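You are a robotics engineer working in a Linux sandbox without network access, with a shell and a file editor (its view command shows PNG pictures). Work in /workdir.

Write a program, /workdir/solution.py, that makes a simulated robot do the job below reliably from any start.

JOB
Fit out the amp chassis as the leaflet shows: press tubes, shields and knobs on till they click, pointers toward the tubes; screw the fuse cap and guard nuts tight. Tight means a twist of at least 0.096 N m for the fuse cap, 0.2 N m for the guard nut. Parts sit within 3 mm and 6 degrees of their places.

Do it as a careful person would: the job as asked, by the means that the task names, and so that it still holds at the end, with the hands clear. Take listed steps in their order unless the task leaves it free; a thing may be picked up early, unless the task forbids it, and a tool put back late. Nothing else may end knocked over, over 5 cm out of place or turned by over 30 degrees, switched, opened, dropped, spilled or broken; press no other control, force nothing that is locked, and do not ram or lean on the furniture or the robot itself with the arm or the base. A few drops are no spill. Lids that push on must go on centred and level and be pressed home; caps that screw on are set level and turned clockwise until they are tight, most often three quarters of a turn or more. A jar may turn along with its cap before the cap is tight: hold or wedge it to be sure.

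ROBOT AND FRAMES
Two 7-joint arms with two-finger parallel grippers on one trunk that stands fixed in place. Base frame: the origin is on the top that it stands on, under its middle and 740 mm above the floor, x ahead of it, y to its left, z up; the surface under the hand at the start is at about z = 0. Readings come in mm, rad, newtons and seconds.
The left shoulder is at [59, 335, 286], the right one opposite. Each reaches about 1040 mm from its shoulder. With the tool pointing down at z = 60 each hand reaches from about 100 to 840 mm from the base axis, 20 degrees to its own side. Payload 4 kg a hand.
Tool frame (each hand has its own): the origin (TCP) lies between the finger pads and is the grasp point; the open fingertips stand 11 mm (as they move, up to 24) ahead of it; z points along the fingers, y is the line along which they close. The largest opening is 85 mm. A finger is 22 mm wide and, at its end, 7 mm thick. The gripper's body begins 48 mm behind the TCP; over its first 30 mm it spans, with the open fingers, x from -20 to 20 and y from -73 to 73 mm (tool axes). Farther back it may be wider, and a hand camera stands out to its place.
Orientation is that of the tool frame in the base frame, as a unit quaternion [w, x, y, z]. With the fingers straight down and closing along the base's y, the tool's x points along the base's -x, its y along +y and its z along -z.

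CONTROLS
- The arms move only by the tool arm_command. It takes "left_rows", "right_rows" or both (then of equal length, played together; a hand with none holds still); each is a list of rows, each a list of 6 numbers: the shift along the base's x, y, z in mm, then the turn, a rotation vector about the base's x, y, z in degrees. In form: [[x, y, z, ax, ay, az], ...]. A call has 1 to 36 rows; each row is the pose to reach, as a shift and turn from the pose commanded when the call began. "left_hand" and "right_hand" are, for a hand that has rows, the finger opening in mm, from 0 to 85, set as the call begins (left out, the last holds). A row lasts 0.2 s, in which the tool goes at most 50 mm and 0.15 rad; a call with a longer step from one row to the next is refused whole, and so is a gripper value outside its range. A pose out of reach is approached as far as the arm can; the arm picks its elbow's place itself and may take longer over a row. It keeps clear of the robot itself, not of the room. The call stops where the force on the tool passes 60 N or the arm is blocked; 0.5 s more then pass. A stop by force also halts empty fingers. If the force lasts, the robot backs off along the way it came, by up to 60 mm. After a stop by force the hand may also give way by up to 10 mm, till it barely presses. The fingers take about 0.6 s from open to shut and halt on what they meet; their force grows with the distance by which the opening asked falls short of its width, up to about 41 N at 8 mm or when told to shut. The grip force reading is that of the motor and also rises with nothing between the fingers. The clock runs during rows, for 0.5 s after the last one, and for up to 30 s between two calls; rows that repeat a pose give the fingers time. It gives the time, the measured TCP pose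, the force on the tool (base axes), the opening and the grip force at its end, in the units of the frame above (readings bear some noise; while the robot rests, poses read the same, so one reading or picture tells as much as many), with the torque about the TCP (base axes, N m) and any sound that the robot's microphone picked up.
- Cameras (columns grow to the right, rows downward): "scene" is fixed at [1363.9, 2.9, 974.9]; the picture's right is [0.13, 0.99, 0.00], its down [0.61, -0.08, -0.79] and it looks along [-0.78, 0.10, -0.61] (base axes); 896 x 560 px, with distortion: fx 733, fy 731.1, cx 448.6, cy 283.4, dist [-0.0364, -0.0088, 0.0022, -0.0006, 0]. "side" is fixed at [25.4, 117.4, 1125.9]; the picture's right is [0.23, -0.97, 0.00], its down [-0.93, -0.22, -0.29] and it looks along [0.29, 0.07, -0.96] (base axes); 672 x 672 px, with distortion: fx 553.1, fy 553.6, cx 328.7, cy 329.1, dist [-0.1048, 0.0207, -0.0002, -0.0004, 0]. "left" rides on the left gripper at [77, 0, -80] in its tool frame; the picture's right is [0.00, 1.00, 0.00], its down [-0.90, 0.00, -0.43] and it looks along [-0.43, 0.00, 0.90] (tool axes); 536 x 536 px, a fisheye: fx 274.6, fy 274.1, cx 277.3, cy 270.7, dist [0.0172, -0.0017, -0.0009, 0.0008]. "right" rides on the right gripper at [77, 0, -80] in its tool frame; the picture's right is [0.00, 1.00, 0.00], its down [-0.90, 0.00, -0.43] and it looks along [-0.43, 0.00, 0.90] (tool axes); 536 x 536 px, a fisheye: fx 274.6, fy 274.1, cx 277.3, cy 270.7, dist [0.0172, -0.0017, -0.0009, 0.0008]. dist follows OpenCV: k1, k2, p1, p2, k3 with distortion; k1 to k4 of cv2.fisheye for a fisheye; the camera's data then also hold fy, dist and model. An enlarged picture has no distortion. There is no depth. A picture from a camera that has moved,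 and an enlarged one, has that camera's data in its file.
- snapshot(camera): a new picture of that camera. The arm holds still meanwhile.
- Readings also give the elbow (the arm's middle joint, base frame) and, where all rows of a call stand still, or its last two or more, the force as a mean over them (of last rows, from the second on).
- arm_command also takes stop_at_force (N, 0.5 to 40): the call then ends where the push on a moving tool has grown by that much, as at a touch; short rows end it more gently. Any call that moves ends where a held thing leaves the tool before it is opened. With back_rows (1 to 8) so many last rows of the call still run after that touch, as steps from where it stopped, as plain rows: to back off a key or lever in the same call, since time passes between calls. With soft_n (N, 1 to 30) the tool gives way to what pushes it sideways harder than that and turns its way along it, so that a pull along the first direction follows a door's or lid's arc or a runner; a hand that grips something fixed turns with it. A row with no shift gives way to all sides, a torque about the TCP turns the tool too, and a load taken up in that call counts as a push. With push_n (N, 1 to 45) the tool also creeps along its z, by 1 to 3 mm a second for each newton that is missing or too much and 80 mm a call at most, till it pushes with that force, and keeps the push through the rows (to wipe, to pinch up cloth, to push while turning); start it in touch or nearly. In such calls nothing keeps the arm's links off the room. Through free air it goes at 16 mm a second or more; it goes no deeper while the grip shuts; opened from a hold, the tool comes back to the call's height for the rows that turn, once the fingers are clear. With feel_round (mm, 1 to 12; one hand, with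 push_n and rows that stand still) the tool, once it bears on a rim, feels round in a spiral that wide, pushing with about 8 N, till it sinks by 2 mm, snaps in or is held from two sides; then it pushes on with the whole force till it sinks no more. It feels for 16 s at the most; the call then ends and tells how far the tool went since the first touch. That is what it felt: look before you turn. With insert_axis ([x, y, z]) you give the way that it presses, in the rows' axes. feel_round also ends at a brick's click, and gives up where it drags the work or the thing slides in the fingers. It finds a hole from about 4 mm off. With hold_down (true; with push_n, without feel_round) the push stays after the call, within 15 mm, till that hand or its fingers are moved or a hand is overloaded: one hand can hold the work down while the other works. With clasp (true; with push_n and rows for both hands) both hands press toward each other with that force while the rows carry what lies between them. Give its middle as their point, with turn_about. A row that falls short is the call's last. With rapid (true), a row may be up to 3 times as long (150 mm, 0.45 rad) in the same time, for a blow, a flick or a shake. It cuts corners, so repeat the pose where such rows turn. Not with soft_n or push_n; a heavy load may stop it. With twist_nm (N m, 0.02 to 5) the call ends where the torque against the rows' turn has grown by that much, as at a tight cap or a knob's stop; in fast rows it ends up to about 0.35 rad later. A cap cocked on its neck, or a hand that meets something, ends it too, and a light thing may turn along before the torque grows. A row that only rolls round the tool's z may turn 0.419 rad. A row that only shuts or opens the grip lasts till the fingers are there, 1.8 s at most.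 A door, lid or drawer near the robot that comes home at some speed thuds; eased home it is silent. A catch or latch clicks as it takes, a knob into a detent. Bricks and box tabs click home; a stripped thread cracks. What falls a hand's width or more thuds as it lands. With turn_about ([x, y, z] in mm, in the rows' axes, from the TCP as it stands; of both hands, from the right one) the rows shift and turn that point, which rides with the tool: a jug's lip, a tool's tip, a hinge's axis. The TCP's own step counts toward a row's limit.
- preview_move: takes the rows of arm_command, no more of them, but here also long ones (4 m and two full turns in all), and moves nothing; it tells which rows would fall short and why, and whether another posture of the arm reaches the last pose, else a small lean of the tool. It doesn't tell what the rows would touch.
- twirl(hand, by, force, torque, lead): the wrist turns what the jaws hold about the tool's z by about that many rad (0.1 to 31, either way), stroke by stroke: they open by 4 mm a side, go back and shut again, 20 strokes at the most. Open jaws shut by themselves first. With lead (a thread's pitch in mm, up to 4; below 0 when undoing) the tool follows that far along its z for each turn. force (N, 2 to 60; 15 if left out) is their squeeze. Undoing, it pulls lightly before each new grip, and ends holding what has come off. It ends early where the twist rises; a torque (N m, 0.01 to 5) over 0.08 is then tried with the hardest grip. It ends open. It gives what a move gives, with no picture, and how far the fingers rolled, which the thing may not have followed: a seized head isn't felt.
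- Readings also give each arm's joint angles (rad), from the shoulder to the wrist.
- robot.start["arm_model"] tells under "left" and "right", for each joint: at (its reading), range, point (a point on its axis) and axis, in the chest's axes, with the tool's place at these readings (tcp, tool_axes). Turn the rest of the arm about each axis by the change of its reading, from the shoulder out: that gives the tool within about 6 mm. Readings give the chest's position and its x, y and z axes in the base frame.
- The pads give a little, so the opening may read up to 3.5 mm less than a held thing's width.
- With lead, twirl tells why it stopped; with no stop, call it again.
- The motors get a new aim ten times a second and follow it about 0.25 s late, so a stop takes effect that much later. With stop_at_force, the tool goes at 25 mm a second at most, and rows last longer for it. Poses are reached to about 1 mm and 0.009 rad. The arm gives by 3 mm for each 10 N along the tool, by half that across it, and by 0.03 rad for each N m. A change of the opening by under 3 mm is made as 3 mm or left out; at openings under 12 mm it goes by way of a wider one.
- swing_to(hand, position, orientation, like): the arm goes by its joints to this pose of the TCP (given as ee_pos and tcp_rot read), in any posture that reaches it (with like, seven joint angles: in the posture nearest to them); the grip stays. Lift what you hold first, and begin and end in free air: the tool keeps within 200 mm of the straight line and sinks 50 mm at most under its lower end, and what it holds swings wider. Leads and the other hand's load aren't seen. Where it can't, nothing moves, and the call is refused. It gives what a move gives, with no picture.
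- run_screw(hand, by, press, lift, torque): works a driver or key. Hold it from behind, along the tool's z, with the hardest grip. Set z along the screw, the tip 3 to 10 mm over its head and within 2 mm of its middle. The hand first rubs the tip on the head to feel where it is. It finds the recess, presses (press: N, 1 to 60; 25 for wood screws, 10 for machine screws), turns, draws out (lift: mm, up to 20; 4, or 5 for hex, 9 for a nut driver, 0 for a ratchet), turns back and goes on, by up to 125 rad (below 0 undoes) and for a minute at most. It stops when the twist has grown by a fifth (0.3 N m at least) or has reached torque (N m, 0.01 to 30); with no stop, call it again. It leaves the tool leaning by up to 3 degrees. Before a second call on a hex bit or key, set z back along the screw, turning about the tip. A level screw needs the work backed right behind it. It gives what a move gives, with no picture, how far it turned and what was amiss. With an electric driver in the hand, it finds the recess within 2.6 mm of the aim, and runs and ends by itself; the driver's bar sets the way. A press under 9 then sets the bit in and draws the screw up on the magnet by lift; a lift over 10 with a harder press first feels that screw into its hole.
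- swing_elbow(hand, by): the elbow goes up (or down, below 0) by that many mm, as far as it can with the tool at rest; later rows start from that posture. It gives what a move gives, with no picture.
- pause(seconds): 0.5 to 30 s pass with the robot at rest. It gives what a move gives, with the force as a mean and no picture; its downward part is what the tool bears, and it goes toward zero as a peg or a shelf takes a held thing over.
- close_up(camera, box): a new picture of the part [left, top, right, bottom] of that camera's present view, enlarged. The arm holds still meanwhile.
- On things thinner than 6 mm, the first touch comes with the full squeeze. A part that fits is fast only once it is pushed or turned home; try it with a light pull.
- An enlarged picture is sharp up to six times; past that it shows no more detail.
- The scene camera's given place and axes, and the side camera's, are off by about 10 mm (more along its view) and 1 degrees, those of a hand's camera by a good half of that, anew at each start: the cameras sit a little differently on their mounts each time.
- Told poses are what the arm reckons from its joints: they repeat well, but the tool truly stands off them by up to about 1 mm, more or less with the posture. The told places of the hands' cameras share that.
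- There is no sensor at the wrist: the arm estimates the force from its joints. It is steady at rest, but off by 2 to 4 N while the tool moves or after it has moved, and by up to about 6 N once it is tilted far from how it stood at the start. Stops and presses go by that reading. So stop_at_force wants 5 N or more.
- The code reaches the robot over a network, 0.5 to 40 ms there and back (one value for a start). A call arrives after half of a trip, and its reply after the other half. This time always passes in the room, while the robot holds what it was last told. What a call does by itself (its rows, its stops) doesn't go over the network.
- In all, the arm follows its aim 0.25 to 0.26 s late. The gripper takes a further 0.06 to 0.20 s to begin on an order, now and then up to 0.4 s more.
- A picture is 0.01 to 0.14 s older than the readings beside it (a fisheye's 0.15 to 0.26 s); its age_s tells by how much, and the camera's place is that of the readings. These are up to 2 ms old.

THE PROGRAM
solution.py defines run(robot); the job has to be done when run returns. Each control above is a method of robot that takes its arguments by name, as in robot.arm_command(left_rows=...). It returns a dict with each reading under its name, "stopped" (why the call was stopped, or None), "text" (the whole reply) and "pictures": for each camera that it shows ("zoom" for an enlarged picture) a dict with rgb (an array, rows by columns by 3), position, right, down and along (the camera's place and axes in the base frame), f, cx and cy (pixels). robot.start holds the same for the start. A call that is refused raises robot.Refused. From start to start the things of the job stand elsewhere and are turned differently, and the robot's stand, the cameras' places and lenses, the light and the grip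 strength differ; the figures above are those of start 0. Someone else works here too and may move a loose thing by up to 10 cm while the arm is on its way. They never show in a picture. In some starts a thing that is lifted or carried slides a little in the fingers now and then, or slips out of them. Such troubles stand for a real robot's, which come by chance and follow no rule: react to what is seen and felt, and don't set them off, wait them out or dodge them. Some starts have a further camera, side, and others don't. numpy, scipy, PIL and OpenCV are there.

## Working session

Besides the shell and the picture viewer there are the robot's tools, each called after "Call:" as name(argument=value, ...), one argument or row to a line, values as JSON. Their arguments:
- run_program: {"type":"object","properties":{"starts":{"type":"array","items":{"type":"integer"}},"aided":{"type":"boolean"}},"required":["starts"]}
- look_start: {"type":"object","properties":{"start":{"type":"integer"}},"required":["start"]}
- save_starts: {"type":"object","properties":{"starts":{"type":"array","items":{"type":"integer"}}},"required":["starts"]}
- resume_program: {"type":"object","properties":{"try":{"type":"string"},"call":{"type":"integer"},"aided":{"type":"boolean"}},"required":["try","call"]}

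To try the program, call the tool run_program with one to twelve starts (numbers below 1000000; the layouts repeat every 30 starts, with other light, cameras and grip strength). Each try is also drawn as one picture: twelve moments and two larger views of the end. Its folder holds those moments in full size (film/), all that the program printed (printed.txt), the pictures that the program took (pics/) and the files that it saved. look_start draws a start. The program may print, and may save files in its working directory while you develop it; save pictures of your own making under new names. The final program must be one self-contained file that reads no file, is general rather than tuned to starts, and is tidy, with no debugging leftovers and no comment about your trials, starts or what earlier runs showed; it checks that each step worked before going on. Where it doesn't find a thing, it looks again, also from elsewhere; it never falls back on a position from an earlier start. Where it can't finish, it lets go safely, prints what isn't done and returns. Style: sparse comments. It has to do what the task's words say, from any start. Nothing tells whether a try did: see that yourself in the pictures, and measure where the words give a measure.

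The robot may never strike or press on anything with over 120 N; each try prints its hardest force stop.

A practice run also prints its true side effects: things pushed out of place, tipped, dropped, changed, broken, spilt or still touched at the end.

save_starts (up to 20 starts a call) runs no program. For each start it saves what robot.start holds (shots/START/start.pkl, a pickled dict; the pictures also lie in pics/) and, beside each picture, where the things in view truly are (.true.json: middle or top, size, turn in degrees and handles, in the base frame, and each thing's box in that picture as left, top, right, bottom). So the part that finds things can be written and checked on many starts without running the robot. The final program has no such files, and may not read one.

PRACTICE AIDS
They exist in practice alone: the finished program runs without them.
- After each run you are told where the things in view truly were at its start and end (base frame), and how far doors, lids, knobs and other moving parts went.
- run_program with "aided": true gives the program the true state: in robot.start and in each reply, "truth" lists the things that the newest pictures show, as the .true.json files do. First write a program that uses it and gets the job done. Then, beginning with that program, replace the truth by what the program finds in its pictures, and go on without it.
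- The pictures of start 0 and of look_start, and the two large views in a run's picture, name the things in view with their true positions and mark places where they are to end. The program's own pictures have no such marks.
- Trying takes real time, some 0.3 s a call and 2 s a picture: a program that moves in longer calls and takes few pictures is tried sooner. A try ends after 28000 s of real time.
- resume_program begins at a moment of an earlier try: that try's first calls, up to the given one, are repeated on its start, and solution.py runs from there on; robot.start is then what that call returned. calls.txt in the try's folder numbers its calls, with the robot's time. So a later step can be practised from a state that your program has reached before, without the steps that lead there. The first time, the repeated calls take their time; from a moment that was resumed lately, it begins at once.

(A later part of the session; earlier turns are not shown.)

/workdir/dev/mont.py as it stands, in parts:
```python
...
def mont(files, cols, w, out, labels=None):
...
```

Call:
run_program(
  starts=[90,91,92,93,94,95,96,97,98,99,100,101],
  aided=true,
)

```text
start 90: the program ran to its end; ended at 413 s after 263 calls; force stops 0; side effects: none; picture: runs/011_start90/film.png
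truly, at the start (base frame, mm): amp chassis middle [325.0, 70.0, 66.0], turned -90.0 degrees; tube guard middle [334.0, -336.0, 66.0], turned 179.0 degrees; fuse middle [395.0, -205.0, 24.0], turned -90.0 degrees; rectifier tube middle [392.0, 415.0, 62.0], turned -90.0 degrees; power tube middle [353.0, 530.0, 16.0], turned 84.0 degrees; power tube middle [561.0, 459.0, 16.0], turned -36.0 degrees; guard nut middle [494.0, -211.0, 15.0], turned 113.0 degrees; guard nut middle [471.0, -281.0, 15.0], turned -170.0 degrees; preamp tube middle [470.0, 346.0, 10.0], turned -24.0 degrees; preamp tube middle [452.0, 450.0, 15.0], turned -72.0 degrees; preamp tube middle [353.0, 291.0, 10.0], turned -88.0 degrees; tube shield middle [110.0, 495.0, 16.0], turned 150.0 degrees; tube shield middle [255.0, 415.0, 39.0], turned -90.0 degrees; tube shield middle [167.0, 367.0, 16.0], turned 79.0 degrees; fuse cap middle [381.0, -233.0, 20.0], turned -90.0 degrees; pointer knob middle [232.0, -202.0, 19.0], turned -73.0 degrees
truly, at the end (base frame, mm): amp chassis middle [325.0, 70.0, 66.0], turned -90.0 degrees; tube guard middle [334.0, -336.0, 66.0], turned 179.0 degrees; fuse middle [395.0, -205.0, 24.0], turned -90.0 degrees; rectifier tube middle [392.0, 415.0, 62.0], turned -90.0 degrees; power tube middle [353.0, 530.0, 16.0], turned 84.0 degrees; power tube middle [561.0, 459.0, 16.0], turned -36.0 degrees; guard nut middle [494.0, -211.0, 15.0], turned 113.0 degrees; guard nut middle [471.0, -281.0, 15.0], turned -170.0 degrees; preamp tube middle [470.0, 346.0, 10.0], turned -24.0 degrees; preamp tube middle [452.0, 450.0, 15.0], turned -72.0 degrees; preamp tube middle [353.0, 291.0, 10.0], turned -88.0 degrees; tube shield middle [110.0, 495.0, 16.0], turned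 150.0 degrees; tube shield middle [255.0, 415.0, 39.0], turned -90.0 degrees; tube shield middle [167.0, 367.0, 16.0], turned 79.0 degrees; fuse cap middle [381.0, -233.0, 20.0], turned -90.0 degrees; pointer knob middle [232.0, -202.0, 19.0], turned -73.0 degrees

start 91: the program ran to its end; ended at 440 s after 265 calls; force stops 0; side effects: none; picture: runs/011_start91/film.png
truly, at the start (base frame, mm): amp chassis middle [325.0, -80.0, 66.0], turned -90.0 degrees; tube guard middle [365.0, -482.0, 66.0], turned 0.0 degrees; fuse middle [395.0, -355.0, 24.0], turned -90.0 degrees; rectifier tube middle [392.0, 265.0, 62.0], turned -90.0 degrees; power tube middle [539.0, 303.0, 16.0], turned -33.0 degrees; power tube middle [392.0, 200.0, 57.0], turned -90.0 degrees; guard nut middle [496.0, -363.0, 15.0], turned -104.0 degrees; guard nut middle [515.0, -409.0, 12.0], turned -56.0 degrees; preamp tube middle [325.0, 330.0, 47.0], turned -90.0 degrees; preamp tube middle [421.0, 381.0, 10.0], turned 82.0 degrees; preamp tube middle [269.0, 146.0, 10.0], turned -104.0 degrees; tube shield middle [271.0, 336.0, 24.0], turned -19.0 degrees; tube shield middle [165.0, 271.0, 16.0], turned -19.0 degrees; tube shield middle [181.0, 205.0, 16.0], turned -87.0 degrees; fuse cap middle [444.0, -303.0, 12.0], turned -179.0 degrees; pointer knob middle [239.0, -345.0, 19.0], turned 66.0 degrees
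truly, at the end (base frame, mm): amp chassis middle [325.0, -80.0, 66.0], turned -90.0 degrees; tube guard middle [365.0, -482.0, 66.0], turned 0.0 degrees; fuse middle [395.0, -355.0, 24.0], turned -90.0 degrees; rectifier tube middle [392.0, 265.0, 62.0], turned -90.0 degrees; power tube middle [539.0, 303.0, 16.0], turned -33.0 degrees; power tube middle [392.0, 200.0, 57.0], turned -90.0 degrees; guard nut middle [496.0, -363.0, 15.0], turned -104.0 degrees; guard nut middle [515.0, -409.0, 12.0], turned -56.0 degrees; preamp tube middle [325.0, 330.0, 47.0], turned -90.0 degrees; preamp tube middle [421.0, 381.0, 10.0], turned 82.0 degrees; preamp tube middle [269.0, 146.0, 10.0], turned -104.0 degrees; tube shield middle [271.0, 336.0, 24.0], turned -19.0 degrees; tube shield middle [165.0, 271.0, 16.0], turned -19.0 degrees; tube shield middle [93.0, 172.0, 16.0], turned -129.0 degrees; fuse cap middle [444.0, -303.0, 12.0], turned -179.0 degrees; pointer knob middle [239.0, -345.0, 19.0], turned 66.0 degrees

start 92: the program ran to its end; ended at 427 s after 258 calls; force stops 0; side effects: none; picture: runs/011_start92/film.png
truly, at the start (base frame, mm): amp chassis middle [275.0, 70.0, 66.0], turned -90.0 degrees; tube guard middle [315.0, -332.0, 66.0], turned 0.0 degrees; fuse middle [345.0, -205.0, 24.0], turned -90.0 degrees; rectifier tube middle [418.0, 345.0, 17.0], turned -5.0 degrees; power tube middle [268.0, 565.0, 26.0], turned 0.0 degrees; power tube middle [342.0, 350.0, 57.0], turned -90.0 degrees; guard nut middle [455.0, -241.0, 15.0], turned -171.0 degrees; guard nut middle [354.0, -268.0, 15.0], turned 132.0 degrees; preamp tube middle [443.0, 504.0, 10.0], turned -134.0 degrees; preamp tube middle [343.0, 528.0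, 10.0], turned 84.0 degrees; preamp tube middle [408.0, 410.0, 10.0], turned -24.0 degrees; tube shield middle [21.0, 520.0, 16.0], turned 161.0 degrees; tube shield middle [38.0, 451.0, 16.0], turned 158.0 degrees; tube shield middle [184.0, 301.0, 16.0], turned -91.0 degrees; fuse cap middle [345.0, -153.0, 12.0], turned -175.0 degrees; pointer knob middle [124.0, -164.0, 11.0], turned 24.0 degrees
truly, at the end (base frame, mm): amp chassis middle [275.0, 70.0, 66.0], turned -90.0 degrees; tube guard middle [315.0, -332.0, 66.0], turned 0.0 degrees; fuse middle [345.0, -205.0, 24.0], turned -90.0 degrees; rectifier tube middle [418.0, 345.0, 17.0], turned -5.0 degrees; power tube middle [268.0, 565.0, 26.0], turned 0.0 degrees; power tube middle [342.0, 350.0, 57.0], turned -90.0 degrees; guard nut middle [455.0, -241.0, 15.0], turned -171.0 degrees; guard nut middle [354.0, -268.0, 15.0], turned 132.0 degrees; preamp tube middle [443.0, 504.0, 10.0], turned -134.0 degrees; preamp tube middle [343.0, 528.0, 10.0], turned 84.0 degrees; preamp tube middle [408.0, 410.0, 10.0], turned -24.0 degrees; tube shield middle [21.0, 520.0, 16.0], turned 161.0 degrees; tube shield middle [38.0, 451.0, 16.0], turned 158.0 degrees; tube shield middle [184.0, 301.0, 16.0], turned -91.0 degrees; fuse cap middle [345.0, -153.0, 12.0], turned -175.0 degrees; pointer knob middle [124.0, -164.0, 11.0], turned 24.0 degrees

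start 93: the program ran to its end; ended at 372 s after 245 calls; force stops 0; side effects: none; picture: runs/011_start93/film.png
truly, at the start (base frame, mm): amp chassis middle [321.0, -36.0, 66.0], turned -88.0 degrees; tube guard middle [365.0, -432.0, 66.0], turned 0.0 degrees; fuse middle [395.0, -305.0, 24.0], turned -90.0 degrees; rectifier tube middle [465.0, 332.0, 20.0], turned -21.0 degrees; power tube middle [464.0, 390.0, 19.0], turned -29.0 degrees; power tube middle [392.0, 250.0, 57.0], turned -90.0 degrees; guard nut middle [463.0, -262.0, 7.0], turned -87.0 degrees; guard nut middle [519.0, -270.0, 8.0], turned -116.0 degrees; preamp tube middle [521.0, 221.0, 10.0], turned -40.0 degrees; preamp tube middle [342.0, 196.0, 10.0], turned -104.0 degrees; preamp tube middle [388.0, 431.0, 10.0], turned 89.0 degrees; tube shield middle [238.0, 401.0, 24.0], turned 11.0 degrees; tube shield middle [255.0, 315.0, 39.0], turned -90.0 degrees; tube shield middle [239.0, 251.0, 24.0], turned -58.0 degrees; fuse cap middle [386.0, -336.0, 20.0], turned -161.0 degrees; pointer knob middle [207.0, -308.0, 11.0], turned -175.0 degrees
truly, at the end (base frame, mm): amp chassis middle [321.0, -36.0, 66.0], turned -88.0 degrees; tube guard middle [365.0, -432.0, 66.0], turned 0.0 degrees; fuse middle [395.0, -305.0, 24.0], turned -90.0 degrees; rectifier tube middle [465.0, 332.0, 20.0], turned -21.0 degrees; power tube middle [464.0, 390.0, 19.0], turned -29.0 degrees; power tube middle [392.0, 250.0, 57.0], turned -90.0 degrees; guard nut middle [463.0, -262.0, 7.0], turned -87.0 degrees; guard nut middle [519.0, -270.0, 8.0], turned -116.0 degrees; preamp tube middle [521.0, 221.0, 10.0], turned -40.0 degrees; preamp tube middle [342.0, 196.0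, 10.0], turned -104.0 degrees; preamp tube middle [388.0, 431.0, 10.0], turned 89.0 degrees; tube shield middle [238.0, 401.0, 24.0], turned 11.0 degrees; tube shield middle [255.0, 315.0, 39.0], turned -90.0 degrees; tube shield middle [239.0, 251.0, 24.0], turned -58.0 degrees; fuse cap middle [386.0, -336.0, 20.0], turned -161.0 degrees; pointer knob middle [207.0, -308.0, 11.0], turned -175.0 degrees

start 94: the program crashed; ended at 212 s after 137 calls; force stops 0; side effects: none; picture: runs/011_start94/film.png
truly, at the start (base frame, mm): amp chassis middle [325.0, -180.0, 66.0], turned -90.0 degrees; tube guard middle [365.0, -582.0, 66.0], turned 0.0 degrees; fuse middle [395.0, -455.0, 24.0], turned -90.0 degrees; rectifier tube middle [392.0, 165.0, 62.0], turned -90.0 degrees; power tube middle [392.0, 230.0, 57.0], turned -90.0 degrees; power tube middle [524.0, 99.0, 16.0], turned -168.0 degrees; guard nut middle [525.0, -451.0, 7.0], turned 139.0 degrees; guard nut middle [460.0, -512.0, 15.0], turned -90.0 degrees; preamp tube middle [385.0, 283.0, 10.0], turned 91.0 degrees; preamp tube middle [486.0, 267.0, 10.0], turned -160.0 degrees; preamp tube middle [461.0, 165.0, 10.0], turned -17.0 degrees; tube shield middle [42.0, 227.0, 16.0], turned -86.0 degrees; tube shield middle [109.0, 132.0, 16.0], turned 131.0 degrees; tube shield middle [220.0, 97.0, 24.0], turned 7.0 degrees; fuse cap middle [445.0, -435.0, 20.0], turned 67.0 degrees; pointer knob middle [232.0, -429.0, 19.0], turned 57.0 degrees
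truly, at the end (base frame, mm): amp chassis middle [325.0, -180.0, 66.0], turned -90.0 degrees; tube guard middle [365.0, -582.0, 66.0], turned 0.0 degrees; fuse middle [395.0, -455.0, 24.0], turned -90.0 degrees; rectifier tube middle [392.0, 165.0, 62.0], turned -90.0 degrees; power tube middle [392.0, 230.0, 57.0], turned -90.0 degrees; power tube middle [524.0, 99.0, 16.0], turned -168.0 degrees; guard nut middle [525.0, -451.0, 7.0], turned 139.0 degrees; guard nut middle [460.0, -512.0, 15.0], turned -90.0 degrees; preamp tube middle [385.0, 283.0, 10.0], turned 91.0 degrees; preamp tube middle [486.0, 267.0, 10.0], turned -160.0 degrees; preamp tube middle [461.0, 165.0, 10.0], turned -17.0 degrees; tube shield middle [42.0, 227.0, 16.0], turned -86.0 degrees; tube shield middle [109.0, 132.0, 16.0], turned 131.0 degrees; tube shield middle [220.0, 97.0, 24.0], turned 7.0 degrees; fuse cap middle [445.0, -435.0, 20.0], turned 67.0 degrees; pointer knob middle [232.0, -429.0, 19.0], turned 57.0 degrees
Traceback (most recent call last):
  File "solution.py", line 532, in run
    park(other); s=arm.side; c.log(arm.name,c.now['t'])
    ~~~~^^^^^^^
  File "solution.py", line 529, in park
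    q,_=arm.posture([frame((300,560*arm.side,380),turn(UP,90*arm.side)@DOWN)],arm.obstacles()); arm.travel(q)
                                                                                                ~~~~~~~~~~^^^
  File "solution.py", line 444, in travel
    for q in self.route(goal):
             ~~~~~~~~~~^^^^^^
  File "solution.py", line 441, in route
    raise Trouble(f"the {self.name} arm finds no free way")
<run_path>.Trouble: the left arm finds no free way

start 95: the program ran to its end; ended at 402 s after 246 calls; force stops 0; side effects: none; picture: runs/011_start95/film.png
truly, at the start (base frame, mm): amp chassis middle [329.0, 13.0, 66.0], turned -91.0 degrees; tube guard middle [374.0, -390.0, 66.0], turned 0.0 degrees; fuse middle [405.0, -263.0, 24.0], turned -90.0 degrees; rectifier tube middle [398.0, 362.0, 62.0], turned -91.0 degrees; power tube middle [432.0, 473.0, 24.0], turned -153.0 degrees; power tube middle [397.0, 297.0, 57.0], turned -91.0 degrees; guard nut middle [502.0, -322.0, 15.0], turned 159.0 degrees; guard nut middle [450.0, -338.0, 15.0], turned -67.0 degrees; preamp tube middle [285.0, 260.0, 17.0], turned -153.0 degrees; preamp tube middle [518.0, 293.0, 10.0], turned -35.0 degrees; preamp tube middle [330.0, 299.0, 47.0], turned -91.0 degrees; tube shield middle [288.0, 441.0, 24.0], turned 171.0 degrees; tube shield middle [241.0, 372.0, 24.0], turned -52.0 degrees; tube shield middle [230.0, 267.0, 24.0], turned 154.0 degrees; fuse cap middle [423.0, -292.0, 20.0], turned 175.0 degrees; pointer knob middle [244.0, -304.0, 19.0], turned -72.0 degrees
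truly, at the end (base frame, mm): amp chassis middle [329.0, 13.0, 66.0], turned -91.0 degrees; tube guard middle [374.0, -390.0, 66.0], turned 0.0 degrees; fuse middle [405.0, -263.0, 24.0], turned -90.0 degrees; rectifier tube middle [398.0, 362.0, 62.0], turned -91.0 degrees; power tube middle [432.0, 473.0, 24.0], turned -153.0 degrees; power tube middle [397.0, 297.0, 57.0], turned -91.0 degrees; guard nut middle [502.0, -322.0, 15.0], turned 159.0 degrees; guard nut middle [450.0, -338.0, 15.0], turned -67.0 degrees; preamp tube middle [285.0, 260.0, 17.0], turned -153.0 degrees; preamp tube middle [518.0, 293.0, 10.0], turned -35.0 degrees; preamp tube middle [330.0, 299.0, 47.0], turned -91.0 degrees; tube shield middle [288.0, 441.0, 24.0], turned 171.0 degrees; tube shield middle [241.0, 372.0, 24.0], turned -52.0 degrees; tube shield middle [230.0, 267.0, 24.0], turned 154.0 degrees; fuse cap middle [423.0, -292.0, 20.0], turned 175.0 degrees; pointer knob middle [244.0, -304.0, 19.0], turned -72.0 degrees

start 96: the program ran to its end; ended at 424 s after 262 calls; force stops 0; side effects: none; picture: runs/011_start96/film.png
truly, at the start (base frame, mm): amp chassis middle [325.0, -80.0, 66.0], turned -90.0 degrees; tube guard middle [365.0, -482.0, 66.0], turned 0.0 degrees; fuse middle [395.0, -355.0, 24.0], turned -90.0 degrees; rectifier tube middle [460.0, 191.0, 17.0], turned -16.0 degrees; power tube middle [461.0, 251.0, 20.0], turned -48.0 degrees; power tube middle [478.0, 310.0, 16.0], turned 90.0 degrees; guard nut middle [491.0, -330.0, 15.0], turned -59.0 degrees; guard nut middle [505.0, -426.0, 15.0], turned 13.0 degrees; preamp tube middle [333.0, 378.0, 10.0], turned 86.0 degrees; preamp tube middle [323.0, 143.0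, 10.0], turned -83.0 degrees; preamp tube middle [494.0, 370.0, 10.0], turned -76.0 degrees; tube shield middle [227.0, 348.0, 24.0], turned -96.0 degrees; tube shield middle [75.0, 205.0, 16.0], turned -159.0 degrees; tube shield middle [190.0, 206.0, 16.0], turned 62.0 degrees; fuse cap middle [398.0, -391.0, 20.0], turned -3.0 degrees; pointer knob middle [180.0, -356.0, 11.0], turned 96.0 degrees
truly, at the end (base frame, mm): amp chassis middle [325.0, -80.0, 66.0], turned -90.0 degrees; tube guard middle [365.0, -482.0, 66.0], turned 0.0 degrees; fuse middle [395.0, -355.0, 24.0], turned -90.0 degrees; rectifier tube middle [460.0, 191.0, 17.0], turned -16.0 degrees; power tube middle [461.0, 251.0, 20.0], turned -48.0 degrees; power tube middle [478.0, 310.0, 16.0], turned 90.0 degrees; guard nut middle [491.0, -330.0, 15.0], turned -59.0 degrees; guard nut middle [505.0, -426.0, 15.0], turned 13.0 degrees; preamp tube middle [333.0, 378.0, 10.0], turned 86.0 degrees; preamp tube middle [323.0, 143.0, 10.0], turned -83.0 degrees; preamp tube middle [494.0, 370.0, 10.0], turned -76.0 degrees; tube shield middle [227.0, 348.0, 24.0], turned -96.0 degrees; tube shield middle [75.0, 205.0, 16.0], turned -159.0 degrees; tube shield middle [190.0, 206.0, 16.0], turned 62.0 degrees; fuse cap middle [398.0, -391.0, 20.0], turned -3.0 degrees; pointer knob middle [180.0, -356.0, 11.0], turned 96.0 degrees

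start 97: the program ran to its end; ended at 397 s after 248 calls; force stops 0; side effects: none; picture: runs/011_start97/film.png
truly, at the start (base frame, mm): amp chassis middle [331.0, 27.0, 66.0], turned -89.0 degrees; tube guard middle [365.0, -382.0, 66.0], turned 0.0 degrees; fuse middle [395.0, -255.0, 24.0], turned -90.0 degrees; rectifier tube middle [399.0, 356.0, 62.0], turned -92.0 degrees; power tube middle [535.0, 430.0, 16.0], turned -172.0 degrees; power tube middle [397.0, 291.0, 57.0], turned -92.0 degrees; guard nut middle [454.0, -288.0, 15.0], turned 165.0 degrees; guard nut middle [520.0, -292.0, 8.0], turned 39.0 degrees; preamp tube middle [334.0, 423.0, 47.0], turned -92.0 degrees; preamp tube middle [374.0, 484.0, 10.0], turned 90.0 degrees; preamp tube middle [330.0, 293.0, 47.0], turned -92.0 degrees; tube shield middle [209.0, 467.0, 16.0], turned 113.0 degrees; tube shield middle [262.0, 360.0, 39.0], turned -92.0 degrees; tube shield middle [229.0, 309.0, 24.0], turned -38.0 degrees; fuse cap middle [481.0, -232.0, 20.0], turned 83.0 degrees; pointer knob middle [262.0, -312.0, 19.0], turned 174.0 degrees
truly, at the end (base frame, mm): amp chassis middle [331.0, 27.0, 66.0], turned -89.0 degrees; tube guard middle [365.0, -382.0, 66.0], turned 0.0 degrees; fuse middle [395.0, -255.0, 24.0], turned -90.0 degrees; rectifier tube middle [399.0, 356.0, 62.0], turned -92.0 degrees; power tube middle [535.0, 430.0, 16.0], turned -172.0 degrees; power tube middle [397.0, 291.0, 57.0], turned -92.0 degrees; guard nut middle [454.0, -288.0, 15.0], turned 165.0 degrees; guard nut middle [520.0, -292.0, 8.0], turned 39.0 degrees; preamp tube middle [334.0, 423.0, 47.0], turned -92.0 degrees; preamp tube middle [374.0, 484.0, 10.0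], turned 90.0 degrees; preamp tube middle [330.0, 293.0, 47.0], turned -92.0 degrees; tube shield middle [209.0, 467.0, 16.0], turned 113.0 degrees; tube shield middle [262.0, 360.0, 39.0], turned -92.0 degrees; tube shield middle [229.0, 309.0, 24.0], turned -38.0 degrees; fuse cap middle [481.0, -232.0, 20.0], turned 83.0 degrees; pointer knob middle [262.0, -312.0, 19.0], turned 174.0 degrees

start 98: the program ran to its end; ended at 436 s after 269 calls; force stops 0; side effects: none; picture: runs/011_start98/film.png
truly, at the start (base frame, mm): amp chassis middle [325.0, 20.0, 66.0], turned -90.0 degrees; tube guard middle [365.0, -382.0, 66.0], turned 0.0 degrees; fuse middle [395.0, -255.0, 24.0], turned -90.0 degrees; rectifier tube middle [444.0, 397.0, 30.0], turned -139.0 degrees; power tube middle [432.0, 465.0, 23.0], turned -160.0 degrees; power tube middle [472.0, 305.0, 16.0], turned -15.0 degrees; guard nut middle [524.0, -298.0, 7.0], turned 173.0 degrees; guard nut middle [422.0, -317.0, 15.0], turned 175.0 degrees; preamp tube middle [239.0, 482.0, 10.0], turned 85.0 degrees; preamp tube middle [325.0, 365.0, 47.0], turned -90.0 degrees; preamp tube middle [385.0, 252.0, 10.0], turned 82.0 degrees; tube shield middle [122.0, 434.0, 16.0], turned -102.0 degrees; tube shield middle [177.0, 363.0, 16.0], turned 180.0 degrees; tube shield middle [191.0, 297.0, 20.0], turned -179.0 degrees; fuse cap middle [386.0, -203.0, 12.0], turned -2.0 degrees; pointer knob middle [293.0, -269.0, 19.0], turned 27.0 degrees
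truly, at the end (base frame, mm): amp chassis middle [325.0, 20.0, 66.0], turned -90.0 degrees; tube guard middle [365.0, -382.0, 66.0], turned 0.0 degrees; fuse middle [395.0, -255.0, 24.0], turned -90.0 degrees; rectifier tube middle [444.0, 397.0, 30.0], turned -139.0 degrees; power tube middle [432.0, 465.0, 23.0], turned -160.0 degrees; power tube middle [472.0, 305.0, 16.0], turned -15.0 degrees; guard nut middle [524.0, -298.0, 7.0], turned 173.0 degrees; guard nut middle [422.0, -317.0, 15.0], turned 175.0 degrees; preamp tube middle [239.0, 482.0, 10.0], turned 85.0 degrees; preamp tube middle [325.0, 365.0, 47.0], turned -90.0 degrees; preamp tube middle [385.0, 252.0, 10.0], turned 82.0 degrees; tube shield middle [122.0, 434.0, 16.0], turned -102.0 degrees; tube shield middle [177.0, 363.0, 16.0], turned 180.0 degrees; tube shield middle [191.0, 297.0, 20.0], turned -179.0 degrees; fuse cap middle [386.0, -203.0, 12.0], turned -2.0 degrees; pointer knob middle [293.0, -269.0, 19.0], turned 27.0 degrees

start 99: the program ran to its end; ended at 344 s after 239 calls; force stops 0; side effects: none; picture: runs/011_start99/film.png
truly, at the start (base frame, mm): amp chassis middle [325.0, -180.0, 66.0], turned -90.0 degrees; tube guard middle [369.0, -594.0, 66.0], turned -1.0 degrees; fuse middle [402.0, -468.0, 24.0], turned -91.0 degrees; rectifier tube middle [392.0, 165.0, 62.0], turned -90.0 degrees; power tube middle [481.0, 216.0, 16.0], turned 90.0 degrees; power tube middle [538.0, 140.0, 16.0], turned 166.0 degrees; guard nut middle [459.0, -417.0, 7.0], turned 165.0 degrees; guard nut middle [498.0, -540.0, 15.0], turned -75.0 degrees; preamp tube middle [325.0, 230.0, 47.0], turned -90.0 degrees; preamp tube middle [467.0, 56.0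, 10.0], turned -15.0 degrees; preamp tube middle [266.0, 58.0, 16.0], turned -152.0 degrees; tube shield middle [281.0, 205.0, 24.0], turned -6.0 degrees; tube shield middle [100.0, 160.0, 16.0], turned 121.0 degrees; tube shield middle [147.0, 120.0, 16.0], turned -34.0 degrees; fuse cap middle [414.0, -520.0, 20.0], turned -6.0 degrees; pointer knob middle [277.0, -444.0, 19.0], turned 151.0 degrees
truly, at the end (base frame, mm): amp chassis middle [325.0, -180.0, 66.0], turned -90.0 degrees; tube guard middle [369.0, -594.0, 66.0], turned -1.0 degrees; fuse middle [402.0, -468.0, 24.0], turned -91.0 degrees; rectifier tube middle [392.0, 165.0, 62.0], turned -90.0 degrees; power tube middle [481.0, 216.0, 16.0], turned 90.0 degrees; power tube middle [538.0, 140.0, 16.0], turned 166.0 degrees; guard nut middle [459.0, -417.0, 7.0], turned 165.0 degrees; guard nut middle [498.0, -540.0, 15.0], turned -75.0 degrees; preamp tube middle [325.0, 230.0, 47.0], turned -90.0 degrees; preamp tube middle [467.0, 56.0, 10.0], turned -15.0 degrees; preamp tube middle [266.0, 58.0, 16.0], turned -152.0 degrees; tube shield middle [281.0, 205.0, 24.0], turned -6.0 degrees; tube shield middle [100.0, 160.0, 16.0], turned 121.0 degrees; tube shield middle [147.0, 120.0, 16.0], turned -34.0 degrees; fuse cap middle [414.0, -520.0, 20.0], turned -6.0 degrees; pointer knob middle [277.0, -444.0, 19.0], turned 151.0 degrees

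start 100: the program ran to its end; ended at 429 s after 262 calls; force stops 0; side effects: none; picture: runs/011_start100/film.png
truly, at the start (base frame, mm): amp chassis middle [325.0, -80.0, 66.0], turned -90.0 degrees; tube guard middle [308.0, -498.0, 66.0], turned 0.0 degrees; fuse middle [395.0, -355.0, 24.0], turned -90.0 degrees; rectifier tube middle [392.0, 265.0, 62.0], turned -90.0 degrees; power tube middle [504.0, 260.0, 16.0], turned 177.0 degrees; power tube middle [402.0, 147.0, 51.0], turned 170.0 degrees; guard nut middle [454.0, -318.0, 10.0], turned -158.0 degrees; guard nut middle [421.0, -415.0, 15.0], turned -91.0 degrees; preamp tube middle [451.0, 160.0, 10.0], turned -179.0 degrees; preamp tube middle [325.0, 265.0, 47.0], turned -90.0 degrees; preamp tube middle [407.0, 384.0, 10.0], turned 89.0 degrees; tube shield middle [127.0, 330.0, 16.0], turned -7.0 degrees; tube shield middle [274.0, 268.0, 24.0], turned -178.0 degrees; tube shield middle [258.0, 180.0, 24.0], turned 36.0 degrees; fuse cap middle [500.0, -415.0, 20.0], turned 89.0 degrees; pointer knob middle [202.0, -435.0, 11.0], turned -63.0 degrees
truly, at the end (base frame, mm): amp chassis middle [325.0, -80.0, 66.0], turned -90.0 degrees; tube guard middle [308.0, -498.0, 66.0], turned 0.0 degrees; fuse middle [395.0, -355.0, 24.0], turned -90.0 degrees; rectifier tube middle [392.0, 265.0, 62.0], turned -90.0 degrees; power tube middle [504.0, 260.0, 16.0], turned 177.0 degrees; power tube middle [402.0, 147.0, 51.0], turned 170.0 degrees; guard nut middle [454.0, -318.0, 10.0], turned -158.0 degrees; guard nut middle [421.0, -415.0, 15.0], turned -91.0 degrees; preamp tube middle [451.0, 160.0, 10.0], turned -179.0 degrees; preamp tube middle [325.0, 265.0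, 47.0], turned -90.0 degrees; preamp tube middle [407.0, 384.0, 10.0], turned 89.0 degrees; tube shield middle [127.0, 330.0, 16.0], turned -7.0 degrees; tube shield middle [274.0, 268.0, 24.0], turned -178.0 degrees; tube shield middle [258.0, 180.0, 24.0], turned 36.0 degrees; fuse cap middle [500.0, -415.0, 20.0], turned 89.0 degrees; pointer knob middle [202.0, -435.0, 11.0], turned -63.0 degrees

start 101: the program crashed; ended at 160 s after 117 calls; force stops 0; side effects: none; picture: runs/011_start101/film.png
truly, at the start (base frame, mm): amp chassis middle [340.0, -88.0, 66.0], turned -89.0 degrees; tube guard middle [367.0, -481.0, 66.0], turned -4.0 degrees; fuse middle [405.0, -357.0, 24.0], turned -94.0 degrees; rectifier tube middle [498.0, 350.0, 17.0], turned 24.0 degrees; power tube middle [392.0, 330.0, 57.0], turned -90.0 degrees; power tube middle [326.0, 327.0, 57.0], turned 138.0 degrees; guard nut middle [495.0, -360.0, 15.0], turned 5.0 degrees; guard nut middle [512.0, -417.0, 15.0], turned 70.0 degrees; preamp tube middle [315.0, 377.0, 10.0], turned -94.0 degrees; preamp tube middle [376.0, 383.0, 10.0], turned 90.0 degrees; preamp tube middle [277.0, 159.0, 16.0], turned -165.0 degrees; tube shield middle [239.0, 322.0, 24.0], turned 80.0 degrees; tube shield middle [255.0, 265.0, 39.0], turned -90.0 degrees; tube shield middle [199.0, 190.0, 21.0], turned 106.0 degrees; fuse cap middle [412.0, -423.0, 20.0], turned 147.0 degrees; pointer knob middle [214.0, -331.0, 11.0], turned -112.0 degrees
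truly, at the end (base frame, mm): amp chassis middle [340.0, -88.0, 66.0], turned -89.0 degrees; tube guard middle [367.0, -481.0, 66.0], turned -4.0 degrees; fuse middle [405.0, -357.0, 24.0], turned -94.0 degrees; rectifier tube middle [498.0, 350.0, 17.0], turned 24.0 degrees; power tube middle [392.0, 330.0, 57.0], turned -90.0 degrees; power tube middle [326.0, 327.0, 57.0], turned 138.0 degrees; guard nut middle [495.0, -360.0, 15.0], turned 5.0 degrees; guard nut middle [512.0, -417.0, 15.0], turned 70.0 degrees; preamp tube middle [315.0, 377.0, 10.0], turned -94.0 degrees; preamp tube middle [376.0, 383.0, 10.0], turned 90.0 degrees; preamp tube middle [277.0, 159.0, 16.0], turned -165.0 degrees; tube shield middle [239.0, 322.0, 24.0], turned 80.0 degrees; tube shield middle [255.0, 265.0, 39.0], turned -90.0 degrees; tube shield middle [199.0, 190.0, 21.0], turned 106.0 degrees; fuse cap middle [412.0, -423.0, 20.0], turned 147.0 degrees; pointer knob middle [214.0, -331.0, 11.0], turned -112.0 degrees
Traceback (most recent call last):
  File "solution.py", line 543, in run
    for k in range(3): view(arm,t['name'],vec(*t['centre']),rng.uniform(170,270),int(rng.choice([130,150,170])),y0+sg*k*75)
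                       ~~~~^^^^^^^^^^^^^^^^^^^^^^^^^^^^^^^^^^^^^^^^^^^^^^^^^^^^^^^^^^^^^^^^^^^^^^^^^^^^^^^^^^^^^^^^^^^^^^^^
  File "solution.py", line 525, in view
    try: arm.travel(min(best,key=lambda b:b[0])[1])
         ~~~~~~~~~~^^^^^^^^^^^^^^^^^^^^^^^^^^^^^^^^
  File "solution.py", line 445, in travel
    self.swing(q)
    ~~~~~~~~~~^^^
  File "solution.py", line 455, in swing
    return self.swing(goal)
           ~~~~~~~~~~^^^^^^
  File "solution.py", line 457, in swing
    self.cell.call("swing_to", hand=self.name, position=(path[-1] - self.bias).tolist(), orientation=[w, *xyz],
    ~~~~~~~~~~~~~~^^^^^^^^^^^^^^^^^^^^^^^^^^^^^^^^^^^^^^^^^^^^^^^^^^^^^^^^^^^^^^^^^^^^^^^^^^^^^^^^^^^^^^^^^^^^^
  File "solution.py", line 495, in call
    r=getattr(s.robot,name)(**kw); s.now.update({k:v for k,v in r.items() if k!='pictures'}); s.last=r; return r
Refused: it found no way there; nothing moved
```

```bash
cd /workdir; for d in runs/011_*; do echo $d $(tr '\n' ';' < $d/log.txt | cut -c1-300); done
```

```text
runs/011_start100 left 3.3;right 242.4;no view fuse cap [ 500. -415. 20.];end 428.6 76;
runs/011_start101 left 3.5;
runs/011_start90 left 4.7;right 222.6;end 413.0 77;
runs/011_start91 left 3.6;trouble tube shield the left arm finds no free way;right 243.5;end 440.1 79;
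runs/011_start92 left 5.0;right 247.7;no view guard nut [ 455. -241. 15.];trouble fuse cap the right arm stopped on its way;end 427.3 75;
runs/011_start93 left 3.9;no view preamp tube [521. 221. 10.];right 186.6;end 371.8 76;
runs/011_start94 left 4.3;no view power tube [524. 99. 16.];
runs/011_start95 left 4.9;no view preamp tube [518. 293. 10.];right 233.8;no view guard nut [ 450. -338. 15.];end 401.9 75;
runs/011_start96 left 4.0;right 244.3;end 423.8 77;
runs/011_start97 left 5.0;right 226.7;no view guard nut [ 520. -292. 8.];no view guard nut [ 520. -292. 8.];no view guard nut [ 520. -292. 8.];end 396.8 74;
runs/011_start98 left 5.1;right 257.4;end 435.6 77;
runs/011_start99 left 4.0;right 178.1;no view fuse cap [ 414. -520. 20.];no view guard nut [ 459. -417. 7.];end 344.0 75;
```

```bash
cd /workdir; tail -3 runs/011_start101/calls.txt | cut -c1-420; grep -n -i 'stop\|block\|short' runs/011_*/calls.txt | cut -c1-500 | head; python3 - <<'EOF'
import pickle,numpy as np
np.set_printoptions(precision=2,suppress=True,linewidth=160)
S=pickle.load(open('runs/011_start101/shots.pkl','rb')); print(S[-1]['q'],S[-1]['tool'][:3,3],S[-1]['tag'])
S=pickle.load(open('runs/011_start92/shots.pkl','rb'))
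for s in S:
    if s['tag']=='fuse cap': print(s['t'],s['q'],s['tool'][:3,3])
print(S[10]['truth'][:3])
EOF
grep -n 'swing' runs/011_start92/calls.txt | awk -F'[ ,]' '{print}' | tail -22 | cut -c1-250
```

```text
114 153.4 s close_up
115 154.5 s swing_to
116 159.7 s swing_to
[-1.09  1.03 -1.35  1.82  0.61  1.48  2.5 ] [338.75 400.98 145.94] preamp tube
394.3 [ 0.3   0.39 -0.02  1.9  -0.18  1.04  2.44] [ 366.71 -173.63  167.83]
396.7 [ 0.23  0.18 -0.05  2.22 -0.3   0.74  2.55] [ 325.71 -190.25  165.86]
[{'name': 'amp chassis', 'centre': [275.0, 70.0, 66.0], 'size': [420.0, 210.0, 132.0], 'yaw': -90.0, 'tilt': 0, 'foot_top_z': [0.0, 132.0]}, {'name': 'tube guard', 'centre': [315.0, -332.0, 66.0], 'size': [276.0, 46.0, 115.0], 'yaw': 0.0, 'tilt': 0, 'foot_top_z': [8.0, 123.0]}, {'name': 'fuse', 'centre': [345.0, -205.0, 24.0], 'size': [6.0, 6.0, 32.0], 'yaw': -90.0, 'tilt': 0, 'foot_top_z': [8.0, 40.0]}]
215:215 360.5 s swing_to
218:218 363.1 s swing_to
219:219 365.4 s swing_to
222:222 367.6 s swing_to
223:223 369.9 s swing_to
226:226 372.0 s swing_to
227:227 377.4 s swing_to
230:230 379.4 s swing_to
231:231 383.4 s swing_to
232:232 384.7 s swing_to
235:235 386.9 s swing_to
236:236 390.5 s swing_to
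239:239 392.8 s swing_to
242:242 396.0 s swing_to
245:245 399.9 s swing_to
246:246 404.9 s swing_to
247:247 408.2 s swing_to
248:248 411.2 s swing_to
251:251 419.5 s swing_to
254:254 422.2 s swing_to
255:255 424.2 s swing_to
256:256 426.2 s swing_to
```

```bash
cd /workdir; python3 - <<'EOF'
import sys; sys.path.insert(0,'dev')
import pickle,numpy as np; from mont import mont
S=pickle.load(open('runs/011_start98/shots.pkl','rb'))
print([(len(s['truth']),sum('box' in t for t in s['truth'])) for s in S[:30]])
print([t for t in S[20]['truth']][:16:5])
idx=list(range(2,17))+[17,20,23,26,29,32,35,38,41]
mont([f'runs/011_start98/im/{i}.png' for i in idx],6,330,'view/m1.png',idx)
EOF
ls runs/011_start98/pics | head -12
```

```text
[(16, 0), (16, 0), (16, 0), (16, 0), (16, 0), (16, 0), (16, 0), (16, 0), (16, 0), (16, 0), (16, 0), (16, 0), (16, 0), (16, 0), (16, 0), (16, 0), (16, 0), (16, 0), (16, 0), (16, 0), (16, 0), (16, 0), (16, 0), (16, 0), (16, 0), (16, 0), (16, 0), (16, 0), (16, 0), (16, 0)]
[{'name': 'amp chassis', 'centre': [325.0, 20.0, 66.0], 'size': [420.0, 210.0, 132.0], 'yaw': -90.0, 'tilt': 0, 'foot_top_z': [0.0, 132.0]}, {'name': 'power tube', 'centre': [472.0, 305.0, 16.0], 'size': [33.0, 33.0, 94.0], 'yaw': -15.0, 'tilt': 93, 'foot_top_z': [-7.0, 39.0]}, {'name': 'preamp tube', 'centre': [385.0, 252.0, 10.0], 'size': [21.0, 21.0, 59.0], 'yaw': 82.0, 'tilt': 90, 'foot_top_z': [-2.0, 23.0]}, {'name': 'pointer knob', 'centre': [293.0, -269.0, 19.0], 'size': [23.0, 32.0, 21.0], 'yaw': 27.0, 'tilt': 0, 'foot_top_z': [8.0, 29.0]}]
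000_left.json
000_left.png
000_right.json
000_right.png
000_scene.json
000_scene.png
000_side.json
000_side.png
001_zoom.json
001_zoom.png
002_zoom.json
002_zoom.png
```

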